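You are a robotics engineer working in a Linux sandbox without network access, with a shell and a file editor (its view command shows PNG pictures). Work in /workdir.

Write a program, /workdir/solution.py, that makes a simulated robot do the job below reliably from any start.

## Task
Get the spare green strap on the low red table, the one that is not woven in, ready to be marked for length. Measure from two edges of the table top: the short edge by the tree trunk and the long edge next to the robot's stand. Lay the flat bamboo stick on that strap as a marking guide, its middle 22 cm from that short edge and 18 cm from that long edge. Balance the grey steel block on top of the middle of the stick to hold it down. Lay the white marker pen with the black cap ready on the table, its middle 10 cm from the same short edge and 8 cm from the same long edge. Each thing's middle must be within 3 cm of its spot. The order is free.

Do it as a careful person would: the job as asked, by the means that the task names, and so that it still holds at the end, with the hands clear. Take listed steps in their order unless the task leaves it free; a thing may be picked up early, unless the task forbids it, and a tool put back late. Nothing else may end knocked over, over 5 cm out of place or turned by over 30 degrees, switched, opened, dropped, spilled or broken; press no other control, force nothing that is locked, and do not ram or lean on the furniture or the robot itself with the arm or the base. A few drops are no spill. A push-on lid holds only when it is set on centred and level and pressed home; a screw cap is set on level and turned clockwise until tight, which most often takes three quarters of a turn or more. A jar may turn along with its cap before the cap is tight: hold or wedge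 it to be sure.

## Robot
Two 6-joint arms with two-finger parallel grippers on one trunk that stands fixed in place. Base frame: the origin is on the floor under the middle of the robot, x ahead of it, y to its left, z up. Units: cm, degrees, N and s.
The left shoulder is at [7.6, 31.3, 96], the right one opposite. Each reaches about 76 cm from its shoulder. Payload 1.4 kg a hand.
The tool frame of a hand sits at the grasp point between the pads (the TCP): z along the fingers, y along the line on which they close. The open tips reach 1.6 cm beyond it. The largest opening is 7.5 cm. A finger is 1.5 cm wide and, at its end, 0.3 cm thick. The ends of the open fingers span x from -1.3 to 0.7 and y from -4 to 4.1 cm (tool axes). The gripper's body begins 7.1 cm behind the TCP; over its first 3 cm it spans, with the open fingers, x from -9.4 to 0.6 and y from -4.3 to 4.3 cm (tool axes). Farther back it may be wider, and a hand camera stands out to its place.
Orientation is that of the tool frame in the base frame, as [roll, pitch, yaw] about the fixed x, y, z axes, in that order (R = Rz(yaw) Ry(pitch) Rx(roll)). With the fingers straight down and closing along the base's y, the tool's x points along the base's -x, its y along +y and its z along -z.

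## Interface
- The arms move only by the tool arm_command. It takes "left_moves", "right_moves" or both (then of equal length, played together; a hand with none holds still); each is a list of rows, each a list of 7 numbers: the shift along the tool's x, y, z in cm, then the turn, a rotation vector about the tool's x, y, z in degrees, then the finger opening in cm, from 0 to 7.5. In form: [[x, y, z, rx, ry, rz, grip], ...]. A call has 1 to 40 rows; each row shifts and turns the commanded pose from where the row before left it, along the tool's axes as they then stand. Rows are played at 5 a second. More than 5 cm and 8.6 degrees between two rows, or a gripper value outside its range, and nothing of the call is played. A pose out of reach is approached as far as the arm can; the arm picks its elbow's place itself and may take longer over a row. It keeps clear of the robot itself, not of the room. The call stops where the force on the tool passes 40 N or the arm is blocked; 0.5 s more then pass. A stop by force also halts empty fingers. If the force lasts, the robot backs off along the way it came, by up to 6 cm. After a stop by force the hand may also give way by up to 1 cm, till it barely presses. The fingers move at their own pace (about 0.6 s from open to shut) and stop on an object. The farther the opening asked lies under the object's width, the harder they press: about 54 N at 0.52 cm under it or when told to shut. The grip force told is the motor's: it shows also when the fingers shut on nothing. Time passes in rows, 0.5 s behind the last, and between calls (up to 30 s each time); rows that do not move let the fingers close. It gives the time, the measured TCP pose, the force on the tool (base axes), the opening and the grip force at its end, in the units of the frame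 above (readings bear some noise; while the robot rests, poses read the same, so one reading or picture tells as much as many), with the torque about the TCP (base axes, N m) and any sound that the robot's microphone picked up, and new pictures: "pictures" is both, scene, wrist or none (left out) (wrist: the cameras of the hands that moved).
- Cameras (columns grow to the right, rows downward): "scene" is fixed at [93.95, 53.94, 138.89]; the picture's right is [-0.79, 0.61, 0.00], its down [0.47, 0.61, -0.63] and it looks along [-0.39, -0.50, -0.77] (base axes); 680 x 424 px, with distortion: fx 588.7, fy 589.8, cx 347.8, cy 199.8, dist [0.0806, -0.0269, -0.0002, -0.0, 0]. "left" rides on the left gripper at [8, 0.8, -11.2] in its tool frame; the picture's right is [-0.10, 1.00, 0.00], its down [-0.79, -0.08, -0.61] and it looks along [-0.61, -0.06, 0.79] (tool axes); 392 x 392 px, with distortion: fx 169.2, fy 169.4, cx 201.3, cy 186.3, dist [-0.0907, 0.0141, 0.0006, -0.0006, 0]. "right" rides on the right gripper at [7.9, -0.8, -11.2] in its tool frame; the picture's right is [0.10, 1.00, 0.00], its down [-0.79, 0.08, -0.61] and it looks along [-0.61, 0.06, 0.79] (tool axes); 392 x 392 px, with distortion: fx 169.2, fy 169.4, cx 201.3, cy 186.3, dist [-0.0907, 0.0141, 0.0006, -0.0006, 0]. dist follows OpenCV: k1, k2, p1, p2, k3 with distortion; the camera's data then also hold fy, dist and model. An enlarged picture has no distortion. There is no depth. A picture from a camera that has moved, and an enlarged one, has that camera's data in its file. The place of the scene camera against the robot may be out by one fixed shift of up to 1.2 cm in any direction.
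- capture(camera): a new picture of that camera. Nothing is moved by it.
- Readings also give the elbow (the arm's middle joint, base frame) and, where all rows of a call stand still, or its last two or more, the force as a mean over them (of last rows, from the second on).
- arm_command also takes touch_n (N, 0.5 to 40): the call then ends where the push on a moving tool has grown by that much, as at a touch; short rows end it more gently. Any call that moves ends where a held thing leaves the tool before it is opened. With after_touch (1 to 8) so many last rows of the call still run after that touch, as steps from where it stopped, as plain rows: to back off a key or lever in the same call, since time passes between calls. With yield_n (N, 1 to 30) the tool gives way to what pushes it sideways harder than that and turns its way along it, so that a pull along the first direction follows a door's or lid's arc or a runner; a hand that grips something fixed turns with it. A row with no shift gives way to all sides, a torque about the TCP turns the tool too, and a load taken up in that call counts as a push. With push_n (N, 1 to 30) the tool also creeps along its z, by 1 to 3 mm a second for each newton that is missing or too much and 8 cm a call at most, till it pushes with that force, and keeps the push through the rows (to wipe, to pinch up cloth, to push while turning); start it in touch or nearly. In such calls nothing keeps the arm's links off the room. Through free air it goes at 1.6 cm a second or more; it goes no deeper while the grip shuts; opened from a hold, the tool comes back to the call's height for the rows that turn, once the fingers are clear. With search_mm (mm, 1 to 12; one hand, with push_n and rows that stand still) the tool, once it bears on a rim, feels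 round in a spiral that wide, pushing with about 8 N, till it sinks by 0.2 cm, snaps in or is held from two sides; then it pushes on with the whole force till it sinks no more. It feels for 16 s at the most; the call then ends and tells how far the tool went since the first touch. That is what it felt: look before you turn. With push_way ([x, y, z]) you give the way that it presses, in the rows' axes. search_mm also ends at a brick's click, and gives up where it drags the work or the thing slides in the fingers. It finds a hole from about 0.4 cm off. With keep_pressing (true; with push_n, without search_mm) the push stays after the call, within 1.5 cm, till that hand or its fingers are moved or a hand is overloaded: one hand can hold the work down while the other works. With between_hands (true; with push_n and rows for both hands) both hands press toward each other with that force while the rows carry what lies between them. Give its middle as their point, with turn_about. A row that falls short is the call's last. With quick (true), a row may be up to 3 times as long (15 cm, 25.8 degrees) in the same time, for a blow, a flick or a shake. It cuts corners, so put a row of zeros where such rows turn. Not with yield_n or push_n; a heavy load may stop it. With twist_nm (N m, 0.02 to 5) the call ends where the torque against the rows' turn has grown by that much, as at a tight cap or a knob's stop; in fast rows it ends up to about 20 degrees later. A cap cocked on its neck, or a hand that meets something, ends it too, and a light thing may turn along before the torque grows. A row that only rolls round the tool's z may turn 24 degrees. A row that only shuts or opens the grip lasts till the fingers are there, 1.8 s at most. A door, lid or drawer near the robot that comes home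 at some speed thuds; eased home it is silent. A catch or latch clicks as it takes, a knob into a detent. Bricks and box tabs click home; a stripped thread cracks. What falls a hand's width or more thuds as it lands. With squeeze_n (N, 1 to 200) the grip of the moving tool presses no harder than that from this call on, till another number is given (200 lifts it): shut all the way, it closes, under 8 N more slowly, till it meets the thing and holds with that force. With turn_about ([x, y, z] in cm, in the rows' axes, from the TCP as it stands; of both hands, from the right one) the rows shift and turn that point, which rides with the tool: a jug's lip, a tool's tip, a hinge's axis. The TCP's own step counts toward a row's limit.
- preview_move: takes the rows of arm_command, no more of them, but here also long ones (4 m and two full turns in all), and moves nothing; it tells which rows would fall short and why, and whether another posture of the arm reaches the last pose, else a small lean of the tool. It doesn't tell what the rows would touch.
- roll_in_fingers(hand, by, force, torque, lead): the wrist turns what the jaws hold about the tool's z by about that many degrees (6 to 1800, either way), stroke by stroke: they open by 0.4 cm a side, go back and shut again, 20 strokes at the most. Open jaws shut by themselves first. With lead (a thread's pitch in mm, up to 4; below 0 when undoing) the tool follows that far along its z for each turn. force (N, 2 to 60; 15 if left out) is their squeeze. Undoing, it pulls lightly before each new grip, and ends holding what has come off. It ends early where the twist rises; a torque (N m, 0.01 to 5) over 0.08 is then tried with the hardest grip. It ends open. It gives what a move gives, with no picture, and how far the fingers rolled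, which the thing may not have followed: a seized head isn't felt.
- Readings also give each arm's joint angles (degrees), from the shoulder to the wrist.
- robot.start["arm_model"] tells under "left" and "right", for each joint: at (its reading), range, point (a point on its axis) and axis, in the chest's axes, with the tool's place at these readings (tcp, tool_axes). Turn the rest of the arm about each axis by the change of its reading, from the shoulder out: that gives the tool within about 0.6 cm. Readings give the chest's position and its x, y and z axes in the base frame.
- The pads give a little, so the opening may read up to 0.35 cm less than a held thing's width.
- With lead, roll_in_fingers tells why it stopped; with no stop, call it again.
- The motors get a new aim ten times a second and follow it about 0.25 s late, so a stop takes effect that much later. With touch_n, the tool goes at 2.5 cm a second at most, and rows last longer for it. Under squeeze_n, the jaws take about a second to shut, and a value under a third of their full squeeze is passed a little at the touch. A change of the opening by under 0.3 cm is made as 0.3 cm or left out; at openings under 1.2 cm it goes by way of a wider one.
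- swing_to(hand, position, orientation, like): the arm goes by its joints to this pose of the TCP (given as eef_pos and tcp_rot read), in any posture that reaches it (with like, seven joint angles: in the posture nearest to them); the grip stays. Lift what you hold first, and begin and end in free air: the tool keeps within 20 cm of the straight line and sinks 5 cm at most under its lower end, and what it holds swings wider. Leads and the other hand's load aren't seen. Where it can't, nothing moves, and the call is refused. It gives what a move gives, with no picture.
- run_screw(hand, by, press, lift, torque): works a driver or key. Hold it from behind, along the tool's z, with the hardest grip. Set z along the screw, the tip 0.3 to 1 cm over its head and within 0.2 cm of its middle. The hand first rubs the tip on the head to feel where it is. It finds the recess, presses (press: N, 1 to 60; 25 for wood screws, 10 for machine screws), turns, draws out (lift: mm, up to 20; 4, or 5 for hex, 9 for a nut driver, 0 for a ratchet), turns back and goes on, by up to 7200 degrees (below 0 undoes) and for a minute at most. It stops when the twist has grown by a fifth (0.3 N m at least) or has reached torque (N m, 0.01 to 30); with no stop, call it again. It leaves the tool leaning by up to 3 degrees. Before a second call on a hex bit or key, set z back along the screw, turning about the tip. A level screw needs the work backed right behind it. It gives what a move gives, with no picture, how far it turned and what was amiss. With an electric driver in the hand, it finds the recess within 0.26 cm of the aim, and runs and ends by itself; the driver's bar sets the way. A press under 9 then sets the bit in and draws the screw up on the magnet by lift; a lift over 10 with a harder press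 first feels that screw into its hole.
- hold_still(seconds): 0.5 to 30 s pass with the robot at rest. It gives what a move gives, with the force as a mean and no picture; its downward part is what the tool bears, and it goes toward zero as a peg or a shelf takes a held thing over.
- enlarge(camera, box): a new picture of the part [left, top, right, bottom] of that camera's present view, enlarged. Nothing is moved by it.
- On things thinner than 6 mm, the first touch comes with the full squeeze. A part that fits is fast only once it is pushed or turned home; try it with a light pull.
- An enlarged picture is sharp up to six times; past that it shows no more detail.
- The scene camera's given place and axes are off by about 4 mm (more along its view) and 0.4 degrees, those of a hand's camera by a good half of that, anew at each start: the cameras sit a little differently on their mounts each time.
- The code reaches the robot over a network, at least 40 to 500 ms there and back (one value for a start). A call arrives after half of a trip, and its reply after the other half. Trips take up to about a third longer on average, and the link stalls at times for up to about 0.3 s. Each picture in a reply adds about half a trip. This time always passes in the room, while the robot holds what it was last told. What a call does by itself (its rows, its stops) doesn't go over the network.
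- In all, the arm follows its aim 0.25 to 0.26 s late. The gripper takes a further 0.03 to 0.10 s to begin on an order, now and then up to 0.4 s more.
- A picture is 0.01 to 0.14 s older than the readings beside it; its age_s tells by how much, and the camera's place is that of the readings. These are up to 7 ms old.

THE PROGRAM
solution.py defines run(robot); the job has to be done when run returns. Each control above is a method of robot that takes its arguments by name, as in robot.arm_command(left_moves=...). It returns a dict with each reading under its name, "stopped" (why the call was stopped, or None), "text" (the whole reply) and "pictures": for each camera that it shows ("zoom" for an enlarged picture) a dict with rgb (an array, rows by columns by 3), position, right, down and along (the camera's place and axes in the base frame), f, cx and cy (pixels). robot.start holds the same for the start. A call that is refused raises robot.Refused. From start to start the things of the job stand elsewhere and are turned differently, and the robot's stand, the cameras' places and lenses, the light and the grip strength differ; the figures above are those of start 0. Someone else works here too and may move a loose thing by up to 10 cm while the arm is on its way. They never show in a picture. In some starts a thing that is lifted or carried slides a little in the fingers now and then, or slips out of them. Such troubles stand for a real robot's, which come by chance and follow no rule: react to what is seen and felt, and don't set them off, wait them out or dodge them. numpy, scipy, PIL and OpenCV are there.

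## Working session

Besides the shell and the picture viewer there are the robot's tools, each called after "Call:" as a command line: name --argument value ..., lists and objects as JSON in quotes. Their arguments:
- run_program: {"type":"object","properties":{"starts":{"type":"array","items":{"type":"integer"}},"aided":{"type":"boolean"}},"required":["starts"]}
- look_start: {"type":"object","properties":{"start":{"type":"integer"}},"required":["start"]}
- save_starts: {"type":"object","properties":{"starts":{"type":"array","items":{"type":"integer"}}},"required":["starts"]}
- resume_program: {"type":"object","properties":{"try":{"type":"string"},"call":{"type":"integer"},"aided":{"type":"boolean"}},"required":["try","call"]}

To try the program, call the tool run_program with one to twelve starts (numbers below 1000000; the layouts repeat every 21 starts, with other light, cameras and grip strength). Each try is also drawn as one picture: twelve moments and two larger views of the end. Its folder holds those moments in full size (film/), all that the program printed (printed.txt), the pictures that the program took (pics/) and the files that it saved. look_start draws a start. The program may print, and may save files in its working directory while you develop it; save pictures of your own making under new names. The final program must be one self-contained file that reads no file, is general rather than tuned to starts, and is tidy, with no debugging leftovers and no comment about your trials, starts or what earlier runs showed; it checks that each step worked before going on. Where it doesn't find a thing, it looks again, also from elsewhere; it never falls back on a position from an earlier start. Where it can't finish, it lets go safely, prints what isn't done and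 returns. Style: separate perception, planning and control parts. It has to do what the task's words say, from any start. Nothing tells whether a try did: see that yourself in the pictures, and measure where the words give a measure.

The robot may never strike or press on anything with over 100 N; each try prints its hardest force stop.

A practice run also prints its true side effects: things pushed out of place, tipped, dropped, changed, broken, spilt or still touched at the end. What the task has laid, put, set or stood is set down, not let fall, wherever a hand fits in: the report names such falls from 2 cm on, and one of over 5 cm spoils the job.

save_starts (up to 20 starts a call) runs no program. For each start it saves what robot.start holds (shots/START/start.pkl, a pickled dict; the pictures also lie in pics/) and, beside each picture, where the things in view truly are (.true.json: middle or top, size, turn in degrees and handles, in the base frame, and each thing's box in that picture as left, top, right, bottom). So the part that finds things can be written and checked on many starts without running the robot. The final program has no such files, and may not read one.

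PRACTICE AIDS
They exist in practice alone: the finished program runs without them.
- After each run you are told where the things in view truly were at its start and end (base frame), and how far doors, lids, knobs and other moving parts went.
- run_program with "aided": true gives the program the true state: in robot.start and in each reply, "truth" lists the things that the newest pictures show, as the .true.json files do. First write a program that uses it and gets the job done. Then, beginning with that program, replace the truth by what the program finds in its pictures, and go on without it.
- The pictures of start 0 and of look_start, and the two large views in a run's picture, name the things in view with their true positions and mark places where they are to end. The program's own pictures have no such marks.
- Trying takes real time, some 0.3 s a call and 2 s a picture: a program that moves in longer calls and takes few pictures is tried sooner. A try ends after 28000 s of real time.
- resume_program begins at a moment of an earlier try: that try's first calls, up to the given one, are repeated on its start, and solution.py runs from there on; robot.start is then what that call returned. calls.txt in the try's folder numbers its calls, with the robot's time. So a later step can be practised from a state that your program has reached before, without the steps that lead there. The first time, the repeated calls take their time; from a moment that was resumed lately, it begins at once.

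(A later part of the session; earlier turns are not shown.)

```bash
cd /workdir/dev; ls; wc -l p*.py devtail.py; cat build.sh; cat p1_head.py
```

```text
all.py
build.sh
col.py
devtail.py
exp1.py
exp2.py
kin.py
kin0.py
lib.py
m0.png
m12.png
m18.png
m6.png
mont.py
mont2.py
ortho.py
p1_head.py
p2_view.bak
p2_view.py
p3_hand.py
p4_things.bak
p4_things.py
p5_plan.bak
p5_plan.py
p6_arm.bak
p6_arm.py
p7_job.py
sol.py
straps.npy
summ.py
t1.py
t_det.py
t_plan.py
t_reg.py
t_shape.py
t_stick.py
t_stiff.py
t_stiff2.py
t_table.py
t_vis.py
w.png
w_006_start14.png
w_006_start29.png
w_006_start3.png
  127 p1_head.py
  244 p2_view.py
   55 p3_hand.py
  179 p4_things.py
  264 p5_plan.py
  164 p6_arm.py
  192 p7_job.py
   47 devtail.py
 1272 total
#!/bin/bash
# build.sh dev | final
cd /workdir/dev
cat p1_head.py p2_view.py p3_hand.py p4_things.py p5_plan.py p6_arm.py p7_job.py > all.py
cat all.py > sol.py; printf '\n\ndef trace(*a):\n    if VERBOSE: print(*a)\nVERBOSE=False\n' >> sol.py
if [ "$1" = final ]; then grep -v '^ *trace(' all.py > ../solution.py
elif [ "$1" = dev ]; then cat all.py devtail.py > ../solution.py; fi
"""Lay the bamboo stick on the spare strap, balance the steel block on it, lay the pen ready.

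Lengths are in cm, angles in degrees.  Nearly everything is worked out in the table's frame:
its origin is the middle of the top, x leads across it away from the robot's stand, y along it
toward the tree trunk (the left end, seen from the stand), z up.
"""
from copy import copy
from dataclasses import dataclass, replace

import cv2
import numpy as np
from scipy import ndimage
from scipy.spatial.transform import Rotation

HANDS = ("left", "right")
TOP = np.array([44.0, 63.0])        # the table top, across and along
CORNER_RADIUS = 3.3
SKIRT_DEPTH = 4.5
SIZE = {"stick": (18.0, 2.2, 0.7), "block": (12.0, 4.0, 2.5), "pen": (13.5, 1.8, 1.8),
        "strap": (36.0, 1.5, 0.1)}  # of the spare strap, the stretch round the stick's spot


def spot(from_short_edge, from_long_edge):
    return np.array([from_long_edge - TOP[0] / 2, TOP[1] / 2 - from_short_edge])


STICK_SPOT = spot(22.0, 18.0)
PEN_SPOT = spot(10.0, 8.0)


# ------------------------------------------------------------------ geometry

def pose(rotation=np.eye(3), position=(0.0, 0.0, 0.0)):
    matrix = np.eye(4)
    matrix[:3, :3], matrix[:3, 3] = rotation, position
    return matrix


def turn(vector):
    return Rotation.from_rotvec(vector, degrees=True).as_matrix()


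def turn_vector(rotation):
    return Rotation.from_matrix(rotation).as_rotvec(degrees=True)


def apply(matrix, points):
    return np.asarray(points, float) @ matrix[:3, :3].T + matrix[:3, 3]


def nudged(matrix, change, pivot=None):
    """The pose shifted by change[:3] and turned by change[3:] about the pivot (its own origin)."""
    pivot = matrix[:3, 3] if pivot is None else pivot
    rotation = turn(change[3:])
    return pose(rotation, pivot - rotation @ pivot + change[:3]) @ matrix


def difference(target, origin):
    """The change that nudges origin into target."""
    return np.r_[target[:3, 3] - origin[:3, 3], turn_vector(target[:3, :3] @ origin[:3, :3].T)]


def direction(yaw):
    return np.array([np.cos(np.radians(yaw)), np.sin(np.radians(yaw))])


def bearing(vector):
    return np.degrees(np.arctan2(vector[1], vector[0]))


def wrap(angle, period=360.0):
    return (angle + period / 2) % period - period / 2


def at_height(xy, z):
    xy = np.asarray(xy, float)
    return np.concatenate([xy, np.broadcast_to(z, xy.shape[:-1])[..., None]], axis=-1)


def box_corners(xs, ys, zs):
    return np.array([[x, y, z] for x in xs for y in ys for z in zs], float)


def inside_table(xy):
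    """How far points lie inside the edges of the table top."""
    return np.min(TOP / 2 - np.abs(np.asarray(xy)[..., :2]), axis=-1)


@dataclass(frozen=True)
class Thing:
    """A thing that lies flat.  Its yaw leads along it, for the pen toward the cap."""
    name: str
    xy: np.ndarray
    yaw: float
    foot: float = 0.0

    @property
    def frame(self):
        return pose(turn([0, 0, self.yaw]), [*self.xy, self.foot])

    @property
    def top(self):
        return self.foot + SIZE[self.name][2]

    def corners(self, margin=0.0):
        length, width, height = SIZE[self.name]
        sides = np.array([-1.0, 1.0])
        return apply(self.frame, box_corners(sides * (length / 2 + margin), sides * (width / 2 + margin), (0, height)))

    def local(self, xy):
        """Points as (along, across) from the thing's middle."""
        along = direction(self.yaw)
        return (np.asarray(xy)[..., :2] - self.xy) @ np.array([along, [-along[1], along[0]]]).T

    def distance(self, xy):
        """How far points lie outside the thing's footprint (below 0 inside)."""
        beyond = np.abs(self.local(xy)) - np.array(SIZE[self.name][:2]) / 2
        return np.linalg.norm(np.maximum(beyond, 0), axis=-1) + np.minimum(beyond.max(axis=-1), 0)

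    def rim(self):
        length, width, _ = SIZE[self.name]
        points = [[x, y, 0] for x in np.linspace(-length / 2, length / 2, 13) for y in (-width / 2, 0, width / 2)]
        return apply(self.frame, points)[:, :2]

    def gap(self, other):
        return min(self.distance(other.rim()).min(), other.distance(self.rim()).min())
```

```bash
cd /workdir/dev; cat p2_view.py p3_hand.py
```

```text
# ------------------------------------------------------------------ perception

def ramp(value, low, high):
    return np.clip((value - low) / (high - low), 0, 1)


def colour_classes(rgb):
    """For each pixel, how much it looks like the red top, a green strap, bamboo, white or black."""
    image = cv2.GaussianBlur(rgb.astype(np.float32), (0, 0), 0.6)
    r, g, b = cv2.split(image)
    level = r + g + 20
    redness = (r - g - 1.5 * np.maximum(g - b, 0)) / level
    nearby = cv2.blur(cv2.dilate(cv2.blur(redness, (3, 3)), np.ones((11, 11), np.uint8)), (11, 11))
    red = ramp(redness / np.maximum(nearby, 0.25), 0.2, 0.7)
    green = ramp((g - r) / level, 0.05, 0.16)
    yellow = ramp((np.minimum(r, g) - b) / level, 0.07, 0.15) * ramp(r - g, -8, 4) * (1 - red)
    grey = np.clip(1 - red - green - yellow, 0, 1)
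    table_level = np.median(r[redness > 0.25]) if np.any(redness > 0.25) else 150.0
    light = g / table_level
    return {"red": red, "green": green, "yellow": yellow, "grey": grey,
            "white": grey * ramp(light, 0.45, 0.8), "black": ramp(r / table_level, 0.7, 0.45) * (1 - green) * ramp(redness, 0.4, 0.2)}


def sample(image, pixels):
    return ndimage.map_coordinates(image, [pixels[..., 1], pixels[..., 0]], order=1, mode="nearest")


class View:
    """A picture with its camera's pose, its colour classes and the part that nothing hides."""

    def __init__(self, picture):
        self.rgb = picture["rgb"]
        self.focal = np.array([picture["f"], picture.get("fy", picture["f"])])
        self.centre = np.array([picture["cx"], picture["cy"]])
        self.lens = np.array(picture.get("dist", np.zeros(5)), float)
        self.pose = camera_pose(picture)
        self.colour = colour_classes(self.rgb)
        self.clear = np.zeros(self.rgb.shape[:2], np.uint8)
        self.clear[2:-2, 2:-2] = 1

    @property
    def eye(self):
        return self.pose[:3, 3]

    def project(self, points, camera=None):
        camera = self.pose if camera is None else camera
        local = (points - camera[:3, 3]) @ camera[:3, :3]
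        flat = local[..., :2] / np.maximum(local[..., 2:], 1e-3)
        flat = flat / np.maximum(np.linalg.norm(flat, axis=-1, keepdims=True) / 2.5, 1)
        x, y = flat[..., 0], flat[..., 1]
        k1, k2, p1, p2, k3 = self.lens
        r2 = x * x + y * y
        gain = 1 + r2 * (k1 + r2 * (k2 + r2 * k3))
        bent = np.stack([x * gain + 2 * p1 * x * y + p2 * (r2 + 2 * x * x),
                         y * gain + 2 * p2 * x * y + p1 * (r2 + 2 * y * y)], axis=-1)
        return bent * self.focal + self.centre

    def cast(self, pixels, z):
        """Where the rays through these pixels meet the level z."""
        bent = ((np.asarray(pixels, float) - self.centre) / self.focal).reshape(-1, 1, 2)
        flat = cv2.undistortPoints(bent, np.eye(3), self.lens).reshape(-1, 2)
        rays = at_height(flat, 1.0) @ self.pose[:3, :3].T
        return self.eye + rays * ((z - self.eye[2]) / np.minimum(rays[:, 2:], -1e-3))

    def shows(self, pixels):
        rows = np.clip(np.rint(pixels[..., 1]).astype(int), 0, self.clear.shape[0] - 1)
        columns = np.clip(np.rint(pixels[..., 0]).astype(int), 0, self.clear.shape[1] - 1)
        return self.clear[rows, columns] > 0

    def outline(self, corners):
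        """The mask of a convex body."""
        mask = np.zeros_like(self.clear)
        pairs = corners[:, None, None] + (corners[None, :, None] - corners[:, None, None]) * np.linspace(0, 1, 5)[:, None]
        points = pairs.reshape(-1, 3)
        points = points[(points - self.eye) @ self.pose[:3, 2] > 0.5]
        if len(points) > 2:
            cv2.fillConvexPoly(mask, cv2.convexHull(np.rint(self.project(points)).astype(np.int32)), 1)
        return mask

    def masked(self, keep):
        view = copy(self)
        view.clear = self.clear * keep
        return view

    def without(self, bodies):
        """The view less these convex bodies and a little round them."""
        covered = sum((self.outline(corners) for corners in bodies), np.zeros_like(self.clear))
        return self.masked(cv2.dilate(covered, np.ones((7, 7), np.uint8)) == 0)

    def over_table(self):
        """The view less all that has the floor or the room behind it."""
        pixels = np.indices(self.clear.shape)[::-1].reshape(2, -1).T
        return self.masked(inside_table(self.cast(pixels, 0.0)).reshape(self.clear.shape) > 0.3)


def camera_pose(picture):
    axes = np.array([picture["right"], picture["down"], picture["along"]], float).T
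    return pose(Rotation.from_matrix(axes).as_matrix(), picture["position"])


@dataclass
class Edges:
    """Points on edges, each with the edge's run and the way from its inner to its outer side."""
    points: np.ndarray
    run: np.ndarray
    outward: np.ndarray

    def __add__(self, other):
        return Edges(*(np.vstack(pair) for pair in zip(vars(self).values(), vars(other).values())))

    def __getitem__(self, which):
        return Edges(*(part[which] for part in vars(self).values()))

    def moved(self, matrix):
        return Edges(apply(matrix, self.points), self.run @ matrix[:3, :3].T, self.outward @ matrix[:3, :3].T)

    @staticmethod
    def level(points, outward):
        outward = at_height(outward, 0.0)
        return Edges(np.asarray(points, float), np.cross([0, 0, 1.0], outward), outward)


def find_edges(view, field, edges, camera, reach, swell):
    """Look across each expected edge, by up to reach cm, for where the field falls outward.

    Gives the pixels found, the edges' normals in the picture, the pixels per cm and the trust in each."""
    pixels = view.project(edges.points, camera)
    run = view.project(edges.points + 0.1 * edges.run, camera) - pixels
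    normal = run[:, ::-1] * [1, -1] / (np.linalg.norm(run, axis=1, keepdims=True) + 1e-9)
    scale = 10 * np.sum((view.project(edges.points + 0.1 * edges.outward, camera) - pixels) * normal, axis=1)
    normal, scale = normal * np.sign(scale)[:, None], np.abs(scale)
    pixels = pixels + swell * normal
    span = np.clip(reach * scale, 2, 30)
    share = np.linspace(-1, 1, 25)
    line = pixels[:, None] + (span[:, None] * share)[..., None] * normal[:, None]
    step = normal[:, None] * np.clip(0.12 * scale, 1.2, 3)[:, None, None]
    fall = (sample(field, line - step) - sample(field, line + step)) * view.shows(line - step) * view.shows(line + step)
    best = np.argmax(fall * (1 - 0.4 * share ** 2), axis=1)
    strength = fall[np.arange(len(best)), best]
    apart = np.abs(share - share[best][:, None]) * span[:, None]
    weight = np.maximum(fall - 0.6 * strength[:, None], 0) * (apart < 2.5 * np.linalg.norm(step, axis=-1)) + 1e-9
    offset = span * (weight @ share) / weight.sum(axis=1)
    trust = ramp(strength, 0.2, 0.5) * view.shows(pixels) * (scale > 0.7)
    return pixels + offset[:, None] * normal, normal, scale, trust


def fit_edges(view, field, model, start, spread, reaches, slack=0.1):
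    """Fit model(x) -> (edges, camera pose) to a picture, x being drawn to 0 within spread.

    Blur makes all edges seem to lie a little in or out; that swell is fitted along with x.
    Gives x and the share of the edges in view that were found where the model has them."""
    x, spread = np.r_[start, 0.0], np.r_[spread, 1.0]
    for reach in reaches:
        edges, camera = model(x[:-1])
        found, normal, scale, trust = find_edges(view, field, edges, camera, reach, x[-1])
        noise = np.hypot(0.5, max(slack, 0.3 * reach) * scale)

        def misfit(values):
            moved, moved_camera = model(values[:-1])
            return (np.sum((view.project(moved.points, moved_camera) - found) * normal, axis=1) + values[-1]) / noise

        error = misfit(x)
        slope = np.stack([(misfit(x + 0.01 * unit) - error) / 0.01 for unit in np.eye(len(x))], axis=1)
        change = np.zeros(len(x))
        for softness in (12, 6, 3, 2, 2):
            weight = 0.25 * trust / (1 + (error + slope @ change) ** 2 / softness) ** 2
            change = -np.linalg.solve(slope.T * weight @ slope + np.diag(spread ** -2.0),
                                      slope.T @ (weight * error) + x / spread ** 2)
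        x = x + change
    in_view = view.shows(view.project(edges.points, camera)) & (scale > 0.7)
    matched = trust * (np.abs(error + slope @ change) < 2)
    return x[:-1], matched.sum() / max(in_view.sum(), 12)


def search(score, spread, rounds=6, count=300):
    """The x near 0 with the best score, by a cloud of trials that shrinks round the best ones."""
    random = np.random.default_rng(0)
    best = np.zeros((1, len(spread)))
    for stage in range(rounds):
        parents = best[random.integers(len(best), size=count * (3 if stage == 0 else 1))]
        trials = np.vstack([best, parents + random.normal(size=parents.shape) * spread * 0.62 ** stage])
        best = trials[np.argsort([-score(x) for x in trials])[:max(24 - 4 * stage, 4)]]
    return best[0]


def table_edges(eye):
    """The table's outline as seen from a point: the top's far edges, the skirt's foot on the near sides."""
    half = TOP / 2 - CORNER_RADIUS
    core, outward = [], []
    for quarter in range(4):
        out, ahead = direction(90 * quarter), direction(90 * quarter + 90)
        reach = np.abs(ahead) @ half
        for along in np.linspace(-reach, reach, int(reach * 1.5)):
            core.append(out * half + ahead * along)
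            outward.append(out)
        for angle in (18, 36, 54, 72):
            core.append((out + ahead) * half)
            outward.append(direction(90 * quarter + angle))
    core, outward = np.array(core), np.array(outward)
    facing = np.sum((eye[:2] - core) * outward, axis=1) > CORNER_RADIUS
    return Edges.level(at_height(core + outward * CORNER_RADIUS, np.where(facing, -SKIRT_DEPTH, -0.2)), outward)


def edge_contrast(view, red, edges, camera, step):
    inner = view.project(edges.points - step * edges.outward, camera)
    outer = view.project(edges.points + step * edges.outward, camera)
    seen = view.shows(inner) & view.shows(outer)
    return np.sum((sample(red, inner) - sample(red, outer)) * seen) / (seen.sum() + 0.15 * len(seen))


def find_table(picture):
    """The table's frame in the base frame, from a picture of the scene camera, and how well it fits."""
    view = View(picture)
    red = view.colour["red"]
    solid = cv2.morphologyEx((red > 0.5).astype(np.uint8), cv2.MORPH_CLOSE, np.ones((19, 19), np.uint8))
    solid = cv2.morphologyEx(solid, cv2.MORPH_OPEN, cv2.getStructuringElement(cv2.MORPH_ELLIPSE, (41, 41)))
    count, labels, stats, _ = cv2.connectedComponentsWithStats(solid)
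    if count < 2:
        return None, 0.0
    pixels = np.argwhere(labels == 1 + np.argmax(stats[1:, cv2.CC_STAT_AREA]))[::15, ::-1]
    shadow = cv2.convexHull(view.cast(pixels, 0.0)[:, :2].astype(np.float32))
    corners = cv2.boxPoints(cv2.minAreaRect(shadow))
    middle = at_height(corners.mean(axis=0), 0.0)
    middle = view.eye + (middle - view.eye) * np.sqrt(np.prod(TOP + 1) / cv2.contourArea(shadow))
    ray = (middle - view.eye) / np.linalg.norm(middle - view.eye)
    side = bearing(middle) + wrap(bearing(corners[1] - corners[0]) - bearing(middle), 90)
    soft = cv2.GaussianBlur(red, (0, 0), 2)

    def frame(x):
        return pose(turn([0, 0, side + x[3]]), middle + np.r_[x[:2], 0] + x[2] * ray)

    def model(x):
        return edges, np.linalg.inv(frame(x)) @ view.pose

    def score(x):
        return sum(edge_contrast(view, soft, *model(x), step) for step in (1.0, 3.0))

    edges = table_edges(apply(np.linalg.inv(frame(np.zeros(4))), view.eye))
    x = search(score, np.array([3.0, 3.0, 6.0, 6.0]))
    edges = table_edges(model(x)[1][:3, 3])
    x, quality = fit_edges(view, red, model, x, np.full(4, 30.0), (1.5, 1.0, 0.7, 0.5), slack=0.2)
    return frame(x), quality


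def hand_parts(opening):
    """The two fingers and the gripper's body, each as the corners of a convex solid in the tool's frame."""
    inner = opening / 2
    fingers = [np.vstack([box_corners((-0.9, 0.4), side * np.array([inner, inner + 0.3]), (1.6,)),
                          box_corners((-5.8, -0.2), side * np.array([inner - 0.3, inner + 3.6]), (-6.6,))])
               for side in (-1, 1)]
    return fingers + [box_corners((-9.4, 0.8), (-6.5, 6.5), (-7.1, -16.0))]


def settle_view(view, landmarks, pivot, spread):
    """A hand camera's pose corrected so that the table's edges and landmarks fall in place, and how well they do."""
    guess, red = view.pose, view.colour["red"]
    landmarks = table_edges(view.eye) + landmarks if landmarks else table_edges(view.eye)
    landmarks = landmarks[(landmarks.points - view.eye) @ guess[:3, 2] > 3.0]
    few = landmarks[::max(len(landmarks.points) // 250, 1)]
    soft = cv2.GaussianBlur(red, (0, 0), 1.5)

    def model(x):
        return landmarks, nudged(guess, x, pivot)

    def score(x):
        camera = nudged(guess, x, pivot)
        return sum(edge_contrast(view, soft, few, camera, step) for step in (0.6, 2.0)) - 0.01 * np.sum((x / spread) ** 2)

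    trials = [fit_edges(view, red, model, x, spread, (1.2, 0.9, 0.7, 0.5, 0.4), slack=0.12)
              for x in (np.zeros(6), search(score, spread))]
    x, quality = max(trials, key=lambda trial: trial[1])
    return nudged(guess, x, pivot), quality


class Plan:
    """A raster over the table top, for pictures redrawn as seen from straight above."""
    CELL = 0.2
    xs, ys = (np.arange(-half, half, 0.2) for half in TOP / 2 + 4)
    xy = np.stack(np.meshgrid(xs, ys, indexing="ij"), axis=-1)

    @classmethod
    def draw(cls, view, names, z):
        """The named colour classes at level z, and how well the view shows each cell."""
        points = at_height(cls.xy, z)
        pixels = view.project(points).astype(np.float32)
        ray = view.eye - points
        weight = view.shows(pixels) * view.focal[0] * ray[..., 2] / np.sum(ray ** 2, axis=-1)
        return [cv2.remap(view.colour[name], pixels, None, cv2.INTER_LINEAR) for name in names], weight.astype(np.float32) ** 2

    @classmethod
    def merge(cls, views, names, z):
        drawn = [cls.draw(view, names, z) for view in views]
        total = sum(weight for _, weight in drawn)
        return [sum(layers[k] * weight for layers, weight in drawn) / (total + 1e-6) for k in range(len(names))], total > 1.0

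    @classmethod
    def at(cls, layer, xy):
        return sample(layer, (np.asarray(xy)[..., ::-1] - [cls.ys[0], cls.xs[0]]) / cls.CELL)
```

```bash
cd /workdir/dev; cat p4_things.py
```

```text
# How each thing looks from above: (colour class, from, to along its length).
LOOKS = {"stick": [("yellow", -9.0, 9.0)], "block": [("grey", -6.0, 6.0)],
         "pen": [("white", -5.7, 1.8), ("black", 2.3, 6.6)]}
LEAST_MATCH = 0.42
LEAST_FIT = 0.45


def match_thing(views, name, foot=0.0):
    """The place on the table that looks most like the thing, and how much so (1 at best)."""
    length, width, height = SIZE[name]
    parts = LOOKS[name]
    layers, seen = Plan.merge(views, [part[0] for part in parts], foot + (height if name == "block" else 0.7 * height))
    layers = [layer[::2, ::2] * seen[::2, ::2] for layer in layers]
    seen, xy = seen[::2, ::2].astype(np.float32), Plan.xy[::2, ::2]
    steps = np.arange(-28, 29) * 2 * Plan.CELL
    window = np.stack(np.meshgrid(steps, steps, indexing="ij"), axis=-1)

    def mean(layer, region, least):
        kernel = (region / region.sum()).astype(np.float32)
        total, shown = (cv2.filter2D(image, -1, kernel, borderType=cv2.BORDER_CONSTANT) for image in (layer, seen))
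        return total / np.maximum(shown, least)

    best = (-1.0, None)
    for yaw in np.arange(0, 360 if name == "pen" else 180, 5.0):
        shape = Thing(name, np.zeros(2), yaw)
        along, outside = shape.local(window)[..., 0], shape.distance(window)
        body, ring = ramp(outside, 0.0, -0.4), ramp(np.abs(outside - 1.0), 0.7, 0.3)
        scores = [mean(layer, body * (along >= start) * (along <= end), 0.3 if name == "stick" else 0.6)
                  - 0.8 * mean(layer, ring * (along > start - 1.6) * (along < end + 1.6), 0.3)
                  for layer, (_, start, end) in zip(layers, parts)]
        score = np.where(inside_table(xy) > 0, (np.min(scores, axis=0) + np.mean(scores, axis=0)) / 2, -1)
        cell = np.unravel_index(np.argmax(score), score.shape)
        if score[cell] > best[0]:
            best = (float(score[cell]), Thing(name, xy[cell], yaw, foot))
    return best[1], best[0]


def thing_edges(thing, eye):
    """The edges of a thing that stand out when seen from a point, in the thing's own frame."""
    length, width, height = SIZE[thing.name]
    eye = apply(np.linalg.inv(thing.frame), eye)
    xs = np.linspace(-1, 1, 36) * (length / 2 - 0.4)
    half = np.interp(np.abs(xs), (7.0, 9.0), (0.98, 0.62)) if thing.name == "stick" else np.full(len(xs), width / 2)
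    points, outward = [], []
    for side in (-1, 1):
        ys, z = side * half, 0.0 if thing.name == "stick" and side * eye[1] > width / 2 else height
        if thing.name == "pen":
            toward = np.arctan2(eye[1], eye[2] - height / 2)
            ys, z = ys * np.cos(toward), (1 - side * np.sin(toward)) * height / 2
        points += [[x, y, z] for x, y in zip(xs, ys)]
        outward += [[0, side]] * len(xs)
        z = 0.0 if side * eye[0] > length / 2 and thing.name != "block" else height
        points += [[side * length / 2, y, z] for y in np.linspace(-1, 1, 10) * (1.5 if thing.name == "block" else 0.3)]
        outward += [[side, 0]] * 10
    return Edges.level(points, np.array(outward, float))


def fit_thing(view, thing, yaw_spread=6.0, foot_spread=0.01):
    """The thing's place made exact from its edges, and the share of them that fit."""
    colour = view.colour
    field = {"stick": colour["yellow"], "block": 0.6 * colour["grey"] + 0.4 * colour["white"],
             "pen": np.maximum(colour["grey"], colour["black"])}[thing.name]
    edges = thing_edges(thing, view.eye)

    def shifted(x):
        return Thing(thing.name, thing.xy + x[:2], thing.yaw + x[2], thing.foot + x[3])

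    x, quality = fit_edges(view, field, lambda x: (edges.moved(shifted(x).frame), view.pose), np.zeros(4),
                           np.array([1.5, 1.5, yaw_spread, foot_spread]), (1.2, 1.0, 0.8, 0.6, 0.4, 0.3), slack=0.08)
    return shifted(x), quality


def find_thing(views, name, foot=0.0):
    """The thing, wherever it lies on the table, measured in the view that shows it best; None if not seen."""
    rough, score = match_thing(views, name, foot)
    trace("match", rough, score)
    if score < LEAST_MATCH:
        return None
    return measure_thing(views, rough)[0]


def measure_thing(views, rough, yaw_spread=6.0):
    """The fit of a roughly known thing in the view that shows it best, with its quality."""
    def merit(view, quality):
        shown = view.shows(view.project(at_height(rough.rim(), rough.top))).mean()
        return quality * (shown + 0.3) / np.sum((view.eye[:2] - rough.xy) ** 2 + view.eye[2] ** 2 / 2)

    fits = [fit_thing(view, rough, yaw_spread) for view in views]
    return fits[np.argmax([merit(view, quality) for view, (_, quality) in zip(views, fits)])]


def find_again(view, thing):
    """The thing in a close view, or None if it is not about where it was."""
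    fits = [fit_thing(view, thing)]
    rough, score = match_thing([view], thing.name, thing.foot)
    if score > LEAST_MATCH:
        fits.append(fit_thing(view, rough))
    found, quality = max(fits, key=lambda fit: fit[1])
    trace("again", score, *fits)
    stayed = np.linalg.norm(found.xy - thing.xy) < 2.5 and abs(wrap(found.yaw - thing.yaw, 180)) < 12
    return found if quality > LEAST_FIT and stayed else None


def find_strap(views):
    """The green strap that passes the stick's spot, straightened over a stick's length; None if not seen."""
    (green,), seen = Plan.merge(views, ["green"], SIZE["strap"][2])
    seen = seen.astype(np.float32)
    alongs, offsets = np.arange(-16.0, 16.0, 0.5)[:, None, None], np.arange(-7.0, 7.01, 0.1)
    ridge = np.interp(np.abs(np.arange(-15, 16) * 0.1), (0.5, 1.0), (1.0, -1.0))

    def trial(yaw, bow):
        xy = STICK_SPOT + alongs * direction(yaw) + (offsets[:, None] + bow * alongs ** 2) * direction(yaw + 90)
        shown = Plan.at(seen, xy)
        profile = np.sum(Plan.at(green, xy) * shown, axis=0) / np.maximum(shown.sum(axis=0), 20)
        score = np.convolve(profile, ridge, "valid") / ridge[ridge > 0].sum()
        return score.max(), yaw, offsets[15 + np.argmax(score)] + 25 * bow

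    _, rough, _ = max(trial(yaw, 0.0) for yaw in np.arange(-90.0, 90.0, 2.0))
    score, yaw, offset = max(trial(rough + more, bow) for more in np.arange(-5, 5.1, 0.5) for bow in np.arange(-5, 6) * 0.001)
    trace("strap", score, yaw, offset)
    return Thing("strap", STICK_SPOT + offset * direction(yaw + 90), yaw) if score > 0.25 else None


def strap_edges(red, usable):
    """The straps' edges on the table top, as landmarks for the hand cameras."""
    red = cv2.GaussianBlur(red, (0, 0), 1.0)
    rise = np.stack(np.gradient(red, Plan.CELL), axis=-1)
    steep = np.linalg.norm(rise, axis=-1)
    cells = np.argwhere(usable & (np.abs(red - 0.5) < 0.15) & (steep > 0.7))
    cells = tuple(cells[np.unique(cells // 4, axis=0, return_index=True)[1]].T)
    outward = -rise[cells] / steep[cells][:, None]
    return Edges.level(at_height(Plan.xy[cells] + outward * ((red[cells] - 0.5) / steep[cells])[:, None], 0.1), outward)


@dataclass
class Layout:
    """All that lies on the table: the loose things, the spare strap, a raster of all straps and their edges."""
    stick: Thing
    block: Thing
    pen: Thing
    strap: Thing
    straps: np.ndarray
    landmarks: Edges

    def others(self, name=None):
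        return [thing for thing in (self.stick, self.block, self.pen) if thing.name != name]


def lies_on(thing, below):
    along, across = np.abs(below.local(thing.xy))
    return along < SIZE[below.name][0] / 2 and across < SIZE[below.name][1] / 2 + 0.5


def read_layout(views, earlier):
    """The layout that the views show, or else the name of what they do not show."""
    block = find_thing(views, "block")
    if block is None:
        return "block"
    bare = [view.without([block.corners(0.2), replace(block, foot=0.8).corners(0.2)]) for view in views]
    stick = None
    if earlier and lies_on(block, earlier.stick):
        stick, quality = measure_thing(bare, earlier.stick, yaw_spread=1.5)
        trace("under", stick, quality)
        stick = stick if quality > LEAST_FIT else None
    stick = stick or find_thing(bare, "stick")
    pen = find_thing(bare, "pen")
    if stick is None or pen is None:
        return "pen" if stick else "stick"
    bare = [view.without([stick.corners(0.2), pen.corners(0.2)]) for view in bare]
    strap = find_strap(bare)
    if strap is None:
        return "spare strap"
    stick = replace(stick, foot=strap.top if lies_on(stick, strap) else 0.0)
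    if lies_on(block, stick):
        block = measure_thing(views, replace(block, foot=stick.top))[0]
    (red,), seen = Plan.merge(bare, ["red"], strap.top)
    usable = ndimage.binary_erosion(seen, iterations=4) & (inside_table(Plan.xy) > 1.5)
    return Layout(stick, block, pen, strap, (1 - red) * usable, strap_edges(red, usable))
```

```bash
cd /workdir/dev; cat p5_plan.py
```

```text
# ------------------------------------------------------------------ planning
#
# A stance is a pose of the tool as (x, y, z, heading, tilt, lean): fingers down and closing across
# the heading, then tilted toward the heading, then leaned to its left.

YAW_AXIS = {"left": np.array([6.0, 30.0]), "right": np.array([6.0, -30.0])}
SHOULDER = np.array([2.0, 96.0])                # out from the yaw axis, and its height
ARM_LENGTH, WRIST_LINK, ROLL_RANGE = 51.6, 7.4, 108.0
WRIST_IN_TOOL = np.array([-4.4, 0.0, -16.63])
FINGERS_DOWN = np.diag([-1.0, 1.0, -1.0])
UP = np.array([0, 0, 1.0, 0, 0, 0])

TIP_HEIGHT = {"stick": 0.0, "block": 0.6, "pen": 0.3}       # of the fingertips over a thing's foot
OPENING = {"stick": 5.0, "block": 7.0, "pen": 4.6}
OFFSETS = {"stick": np.arange(-6.0, 6.1, 1.5), "block": np.array([-1.5, 0.0, 1.5]), "pen": np.arange(-4.5, 4.6, 1.5)}
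OFFSET_COST = {"stick": 0.025, "block": 0.8, "pen": 0.06}
LEANS = {"stick": (0.0,), "block": (0.0, -8.0, 8.0), "pen": (0.0, -7.0, 7.0, -14.0, 14.0)}
TILTS = np.arange(0.0, 41.0, 5.0)
RELAY_COST = 4.0
CARRY_HEIGHT = 3.0


def stance_turns(stances):
    angles = stances[..., [3, 5, 4]] * [1, 1, -1]
    turns = Rotation.from_euler("ZXY", angles.reshape(-1, 3), degrees=True).as_matrix()
    return turns.reshape(stances.shape[:-1] + (3, 3)) @ FINGERS_DOWN


def stance_pose(stance):
    return pose(stance_turns(stance), stance[:3])


def pose_stance(tool):
    heading, lean, tilt = Rotation.from_matrix(tool[:3, :3] @ FINGERS_DOWN).as_euler("ZXY", degrees=True)
    return np.r_[tool[:3, 3], heading, -tilt, lean]


def spare_reach(table, hand, stances):
    """The cm left till the arm is stretched; below 0 also where the wrist cannot roll so far."""
    axes = table[:3, :3] @ stance_turns(stances)
    wrist = apply(table, stances[..., :3]) + axes @ WRIST_IN_TOOL
    out = wrist[..., :2] - YAW_AXIS[hand]
    radius = np.linalg.norm(out, axis=-1)
    outward, upward = np.einsum("...i,...ij->...j", out / radius[..., None], axes[..., :2, :]), axes[..., 2, :]
    pitch = np.arctan2(outward[..., 2], -upward[..., 2])
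    span = np.hypot(radius - WRIST_LINK * np.sin(pitch) - SHOULDER[0], wrist[..., 2] + WRIST_LINK * np.cos(pitch) - SHOULDER[1])
    hinge = outward * np.cos(pitch)[..., None] + upward * np.sin(pitch)[..., None]
    roll = np.degrees(np.arctan2(hinge[..., 1], -hinge[..., 0]))
    return np.where(np.abs(roll) < ROLL_RANGE, ARM_LENGTH - span, -1.0)


def grip_stances(name, xy, foot, heading, offset, tilt, lean):
    """The stances that pinch a thing at an offset along the heading from its middle (all broadcast)."""
    heading, offset, tilt, lean = np.broadcast_arrays(heading, offset, tilt, lean)
    h, t, l = np.radians([heading, tilt, lean])
    ahead, left = offset - 0.7 * np.sin(t), -0.7 * np.sin(l)
    z = foot + TIP_HEIGHT[name] + 1.6 * np.cos(t) + 0.5 * np.sin(t) + np.abs(np.sin(l)) * SIZE[name][1] / 2
    parts = (xy[..., 0] + ahead * np.cos(h) - left * np.sin(h), xy[..., 1] + ahead * np.sin(h) + left * np.cos(h), z)
    return np.stack(np.broadcast_arrays(*parts, wrap(heading), tilt, lean), axis=-1)


@dataclass(frozen=True)
class Grip:
    heading: float
    offset: float
    tilt: float
    lean: float

    def stance(self, thing):
        """The stance for this grip on the thing, turned with it if it lies a little differently."""
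        heading = self.heading + wrap(thing.yaw - self.heading, 180)
        return grip_stances(thing.name, thing.xy, thing.foot, heading, self.offset, self.tilt, self.lean)


@dataclass(frozen=True)
class Move:
    """One hand takes a thing with one grip and sets it down, as goal, with the same offset and tilt."""
    hand: str
    thing: Thing
    take: Grip
    goal: Thing
    give: Grip
    cost: float


class Planner:
    """Chooses hands, grips and places, from the table's frame and what lies on it."""

    def __init__(self, table, straps):
        self.table = table
        self.straps = straps

    def grip_costs(self, hand, places, obstacles, leans):
        """Over (place, offset, tilt): the cost of the best grip, with its heading and lean."""
        name = places[0].name
        xy = np.array([place.xy for place in places]).reshape(-1, 1, 1, 1, 1, 2)
        foot, yaw = (np.array([getattr(place, key) for place in places]).reshape(-1, 1, 1, 1, 1) for key in ("foot", "yaw"))
        stances = grip_stances(name, xy, foot, yaw + np.array([[0.0], [180.0]]), OFFSETS[name][:, None, None, None],
                               TILTS[:, None, None], np.array(leans))
        spare = spare_reach(self.table, hand, stances)
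        cost = np.where(spare > 0.3, 0.25 * np.maximum(4.0 - spare, 0) ** 2, np.inf) + 0.012 * stances[..., 5] ** 2
        ahead = np.moveaxis(direction(stances[..., 3]), 0, -1)
        for side in (-1, 1):
            for out in (SIZE[name][1] / 2 + 0.5, OPENING[name] / 2):
                finger = stances[..., :2] + side * out * ahead[..., ::-1] * [-1, 1]
                cost = cost + 0.3 * Plan.at(self.straps, finger)
                for other in obstacles:
                    cost = cost + 1.5 * np.maximum(1.8 - other.distance(finger), 0) ** 2
        behind = stances[..., :2] - 12 * ahead
        cost = cost + 0.05 * np.maximum(np.abs(behind[..., 1]) - TOP[1] / 2, 0)
        for other in obstacles:
            cost = cost + 0.3 * np.maximum(stances[..., 4] - 30, 0) * (other.distance(behind) < 4) * (other.top > 1.5)
        cost = cost.reshape(cost.shape[:3] + (-1,))
        choice = np.argmin(cost, axis=-1)[..., None]
        chosen = np.take_along_axis(stances.reshape(cost.shape + (6,)), choice[..., None], axis=-2)[..., 0, :]
        return cost.min(axis=-1), chosen[..., 3], chosen[..., 5]

    @staticmethod
    def style_costs(name):
        return OFFSET_COST[name] * OFFSETS[name][:, None] ** 2 + 0.002 * (TILTS - 20) ** 2

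    def best_move(self, thing, goals, goal_costs, obstacles):
        """The cheapest single move of the thing to one of the goals, or None."""
        moves = []
        for hand in HANDS:
            take, take_heading, lean = self.grip_costs(hand, [thing], obstacles, LEANS[thing.name])
            give, give_heading, _ = self.grip_costs(hand, goals, obstacles, (0.0,))
            cost = take + give + self.style_costs(thing.name) + np.asarray(goal_costs)[:, None, None]
            k, i, j = np.unravel_index(np.argmin(cost), cost.shape)
            if np.isfinite(cost[k, i, j]):
                offset, tilt = OFFSETS[thing.name][i], TILTS[j]
                moves.append(Move(hand, thing, Grip(take_heading[0, i, j], offset, tilt, lean[0, i, j]),
                                  goals[k], Grip(give_heading[k, i, j], offset, tilt, 0.0), cost[k, i, j]))
        return min(moves, key=lambda move: move.cost, default=None)

    def onward_costs(self, places, goals, goal_costs, obstacles):
        """For each place, the cost of the cheapest single move from there to one of the goals."""
        costs = []
        for hand in HANDS:
            take = self.grip_costs(hand, places, obstacles, (0.0,))[0]
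            give = self.grip_costs(hand, goals, obstacles, (0.0,))[0] + np.asarray(goal_costs)[:, None, None]
            costs.append((take + give.min(axis=0) + self.style_costs(places[0].name)).min(axis=(1, 2)))
        return np.min(costs, axis=0)

    def free_places(self, thing, obstacles):
        """Places to rest a thing for a while, well inside the edges and clear of the rest, with their costs."""
        places, costs = [], []
        for x in np.arange(-16.0, 8.0, 2.0):
            for y in np.arange(-26.0, 27.0, 2.0):
                for yaw in np.arange(-75.0, 91.0, 15.0):
                    place = Thing(thing.name, np.array([x, y]), yaw)
                    rim = place.rim()
                    edge = inside_table(rim).min()
                    gap = min([other.distance(rim).min() for other in obstacles], default=9.0)
                    if edge > 1.5 and gap > 2.0:
                        places.append(place)
                        costs.append(5 * Plan.at(self.straps, rim).mean() + 0.4 * max(4 - edge, 0) + 0.5 * max(4.5 - gap, 0)
                                     + 0.02 * np.linalg.norm(place.xy - thing.xy))
        best = np.argsort(costs)[:700]
        return [places[k] for k in best], np.array(costs)[best]

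    def relay(self, thing, goals, goal_costs, obstacles, keep_clear=()):
        """A move to a resting place from which the thing can go on well to one of the goals."""
        places, costs = self.free_places(thing, [*obstacles, *keep_clear])
        if not places:
            return None
        onward = np.minimum(self.onward_costs(places, goals, goal_costs, obstacles), 30.0)
        return self.best_move(thing, places, costs + onward + RELAY_COST, obstacles)

    def bring(self, thing, goals, goal_costs, obstacles, keep_clear=()):
        """The first move of the cheaper way to a goal: straight there, or by a resting place."""
        direct = self.best_move(thing, goals, goal_costs, obstacles)
        if direct is not None and direct.cost < RELAY_COST + min(goal_costs):
            return direct
        moves = [direct, self.relay(thing, goals, goal_costs, obstacles, keep_clear)]
        return min((move for move in moves if move), key=lambda move: move.cost, default=None)


@dataclass(frozen=True)
class Load:
    """A thing in a hand, as it was when the tool stood at the stance."""
    thing: Thing
    stance: np.ndarray

    def at(self, stance):
        turned = stance[3] - self.stance[3]
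        xy = stance[:2] + turn([0, 0, turned])[:2, :2] @ (self.thing.xy - self.stance[:2])
        return Thing(self.thing.name, xy, self.thing.yaw + turned, self.thing.foot + stance[2] - self.stance[2])

    def nudged(self, left):
        """The load, if it sits so much further to the tool's left."""
        return replace(self, thing=replace(self.thing, xy=self.thing.xy + left * direction(self.stance[3] + 90)))

    def stance_for(self, goal, heading):
        """The stance, with about this heading, that holds the thing at the goal."""
        heading += wrap(goal.yaw - self.thing.yaw - heading + self.stance[3], 180)
        stance = np.r_[self.stance[:3], heading, self.stance[4], 0.0]
        there = self.at(stance)
        return stance + np.r_[goal.xy - there.xy, goal.foot - there.foot, 0, 0, 0]


def carry_route(table, hand, load, start, end, obstacles):
    """Stances from above the start to above the end: low, over the table, round what is high if they can."""
    aside = np.r_[direction(bearing(end - start) + 90), 0, 0, 0, 0]
    count = int(max(np.linalg.norm((end - start)[:2]) / 6.0, abs(end[3] - start[3]) / 20.0)) + 1
    shares, ways = np.linspace(0, 1, 3 * count + 1)[:, None], (0, 0.35, 0.65, 1)
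    routes = []
    for swerve in (0.0, -3.0, 3.0, -6.0, 6.0, -9.0, 9.0):
        for turns in (ways, (0, 1, 1, 1), (0, 0, 0, 1)):
            route = start + shares * (end - start) + np.interp(shares, ways, (0, swerve, swerve, 0)) * aside
            route[:, 3] = start[3] + np.interp(shares[:, 0], ways, turns) * (end[3] - start[3])
            carried = [load.at(stance) for stance in route]
            foot = max([CARRY_HEIGHT] + [other.top + 1.8 for other in obstacles for thing in carried
                                         if other.distance(thing.rim()).min() < 1.5])
            route[:, 2] = load.stance[2] + foot - load.thing.foot
            edge = min(4.0, min(inside_table(thing.xy) for thing in carried))
            short = np.maximum(1.0 - spare_reach(table, hand, route), 0).max()
            routes.append((foot - 0.7 * edge + 2 * short + 0.03 * abs(swerve) + 0.1 * (turns != ways), route[::3]))
    return min(routes, key=lambda entry: entry[0])[1]


def on_the_way(thing, goal):
    """The places that a thing sweeps over on the straight way to its goal."""
    return [Thing(thing.name, thing.xy + share * (goal.xy - thing.xy), thing.yaw + share * wrap(goal.yaw - thing.yaw, 180))
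            for share in (0.25, 0.5, 0.75, 1.0)]


def stick_goal(strap):
    """Along the spare strap and on it, as near to the stick's spot as the strap passes."""
    off = strap.xy - STICK_SPOT
    return Thing("stick", STICK_SPOT + off * min(1.0, 2.2 / max(np.linalg.norm(off), 1e-6)), strap.yaw, strap.top)


def undone(layout, strict):
    """The things that do not yet lie as they should.  strict asks for a margin that is worth a second go."""
    stick, block, goal = layout.stick, layout.block, stick_goal(layout.strap)
    weighted = lies_on(block, stick)
    fussy = strict and not weighted
    laid = (np.linalg.norm(stick.xy - STICK_SPOT) < 2.6 and abs(wrap(stick.yaw - goal.yaw, 180)) < (6 if fussy else 15)
            and np.all(np.abs(goal.local(stick.xy)) < ((1.6, 0.55) if fussy else (2.4, 1.1))))
    balanced = laid and weighted and np.all(np.abs(stick.local(block.xy)) < (2.3, 1.1))
    ready = np.linalg.norm(layout.pen.xy - PEN_SPOT) < (1.7 if strict else 2.5)
    return [name for name, done in (("stick", laid), ("block", balanced), ("pen", ready)) if not done]


def next_move(planner, layout, name):
    """The next move toward getting the named thing in place, or None where none is possible."""
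    stick, block, pen = layout.others()
    pen_goals = [Thing("pen", PEN_SPOT, yaw) for yaw in np.arange(0.0, 180.0, 10.0)]
    pen_costs = np.array([0.6 * max(4.0 - inside_table(goal.rim()).min(), 0) for goal in pen_goals])
    laid = stick_goal(layout.strap) if name == "stick" else stick
    block_goals = [Thing("block", laid.xy, laid.yaw, laid.top)]
    if name == "stick":
        if block.gap(laid) < 2.5 or block.gap(stick) < 0.5:
            return planner.relay(block, block_goals, [0.0], [stick, pen], keep_clear=on_the_way(stick, laid))
        if pen.gap(laid) < 2.5 or pen.gap(stick) < 0.3:
            return planner.relay(pen, pen_goals, pen_costs, [stick, block], keep_clear=[laid])
        return planner.bring(stick, [laid], [0.0], [block, pen])
    if name == "block":
        if pen.gap(block_goals[0]) < 2.0:
            return planner.relay(pen, pen_goals, pen_costs, [stick, block], keep_clear=block_goals)
        return planner.bring(block, block_goals, [0.0], [pen], keep_clear=[stick])
    return planner.bring(pen, pen_goals, pen_costs, [stick, block])
```

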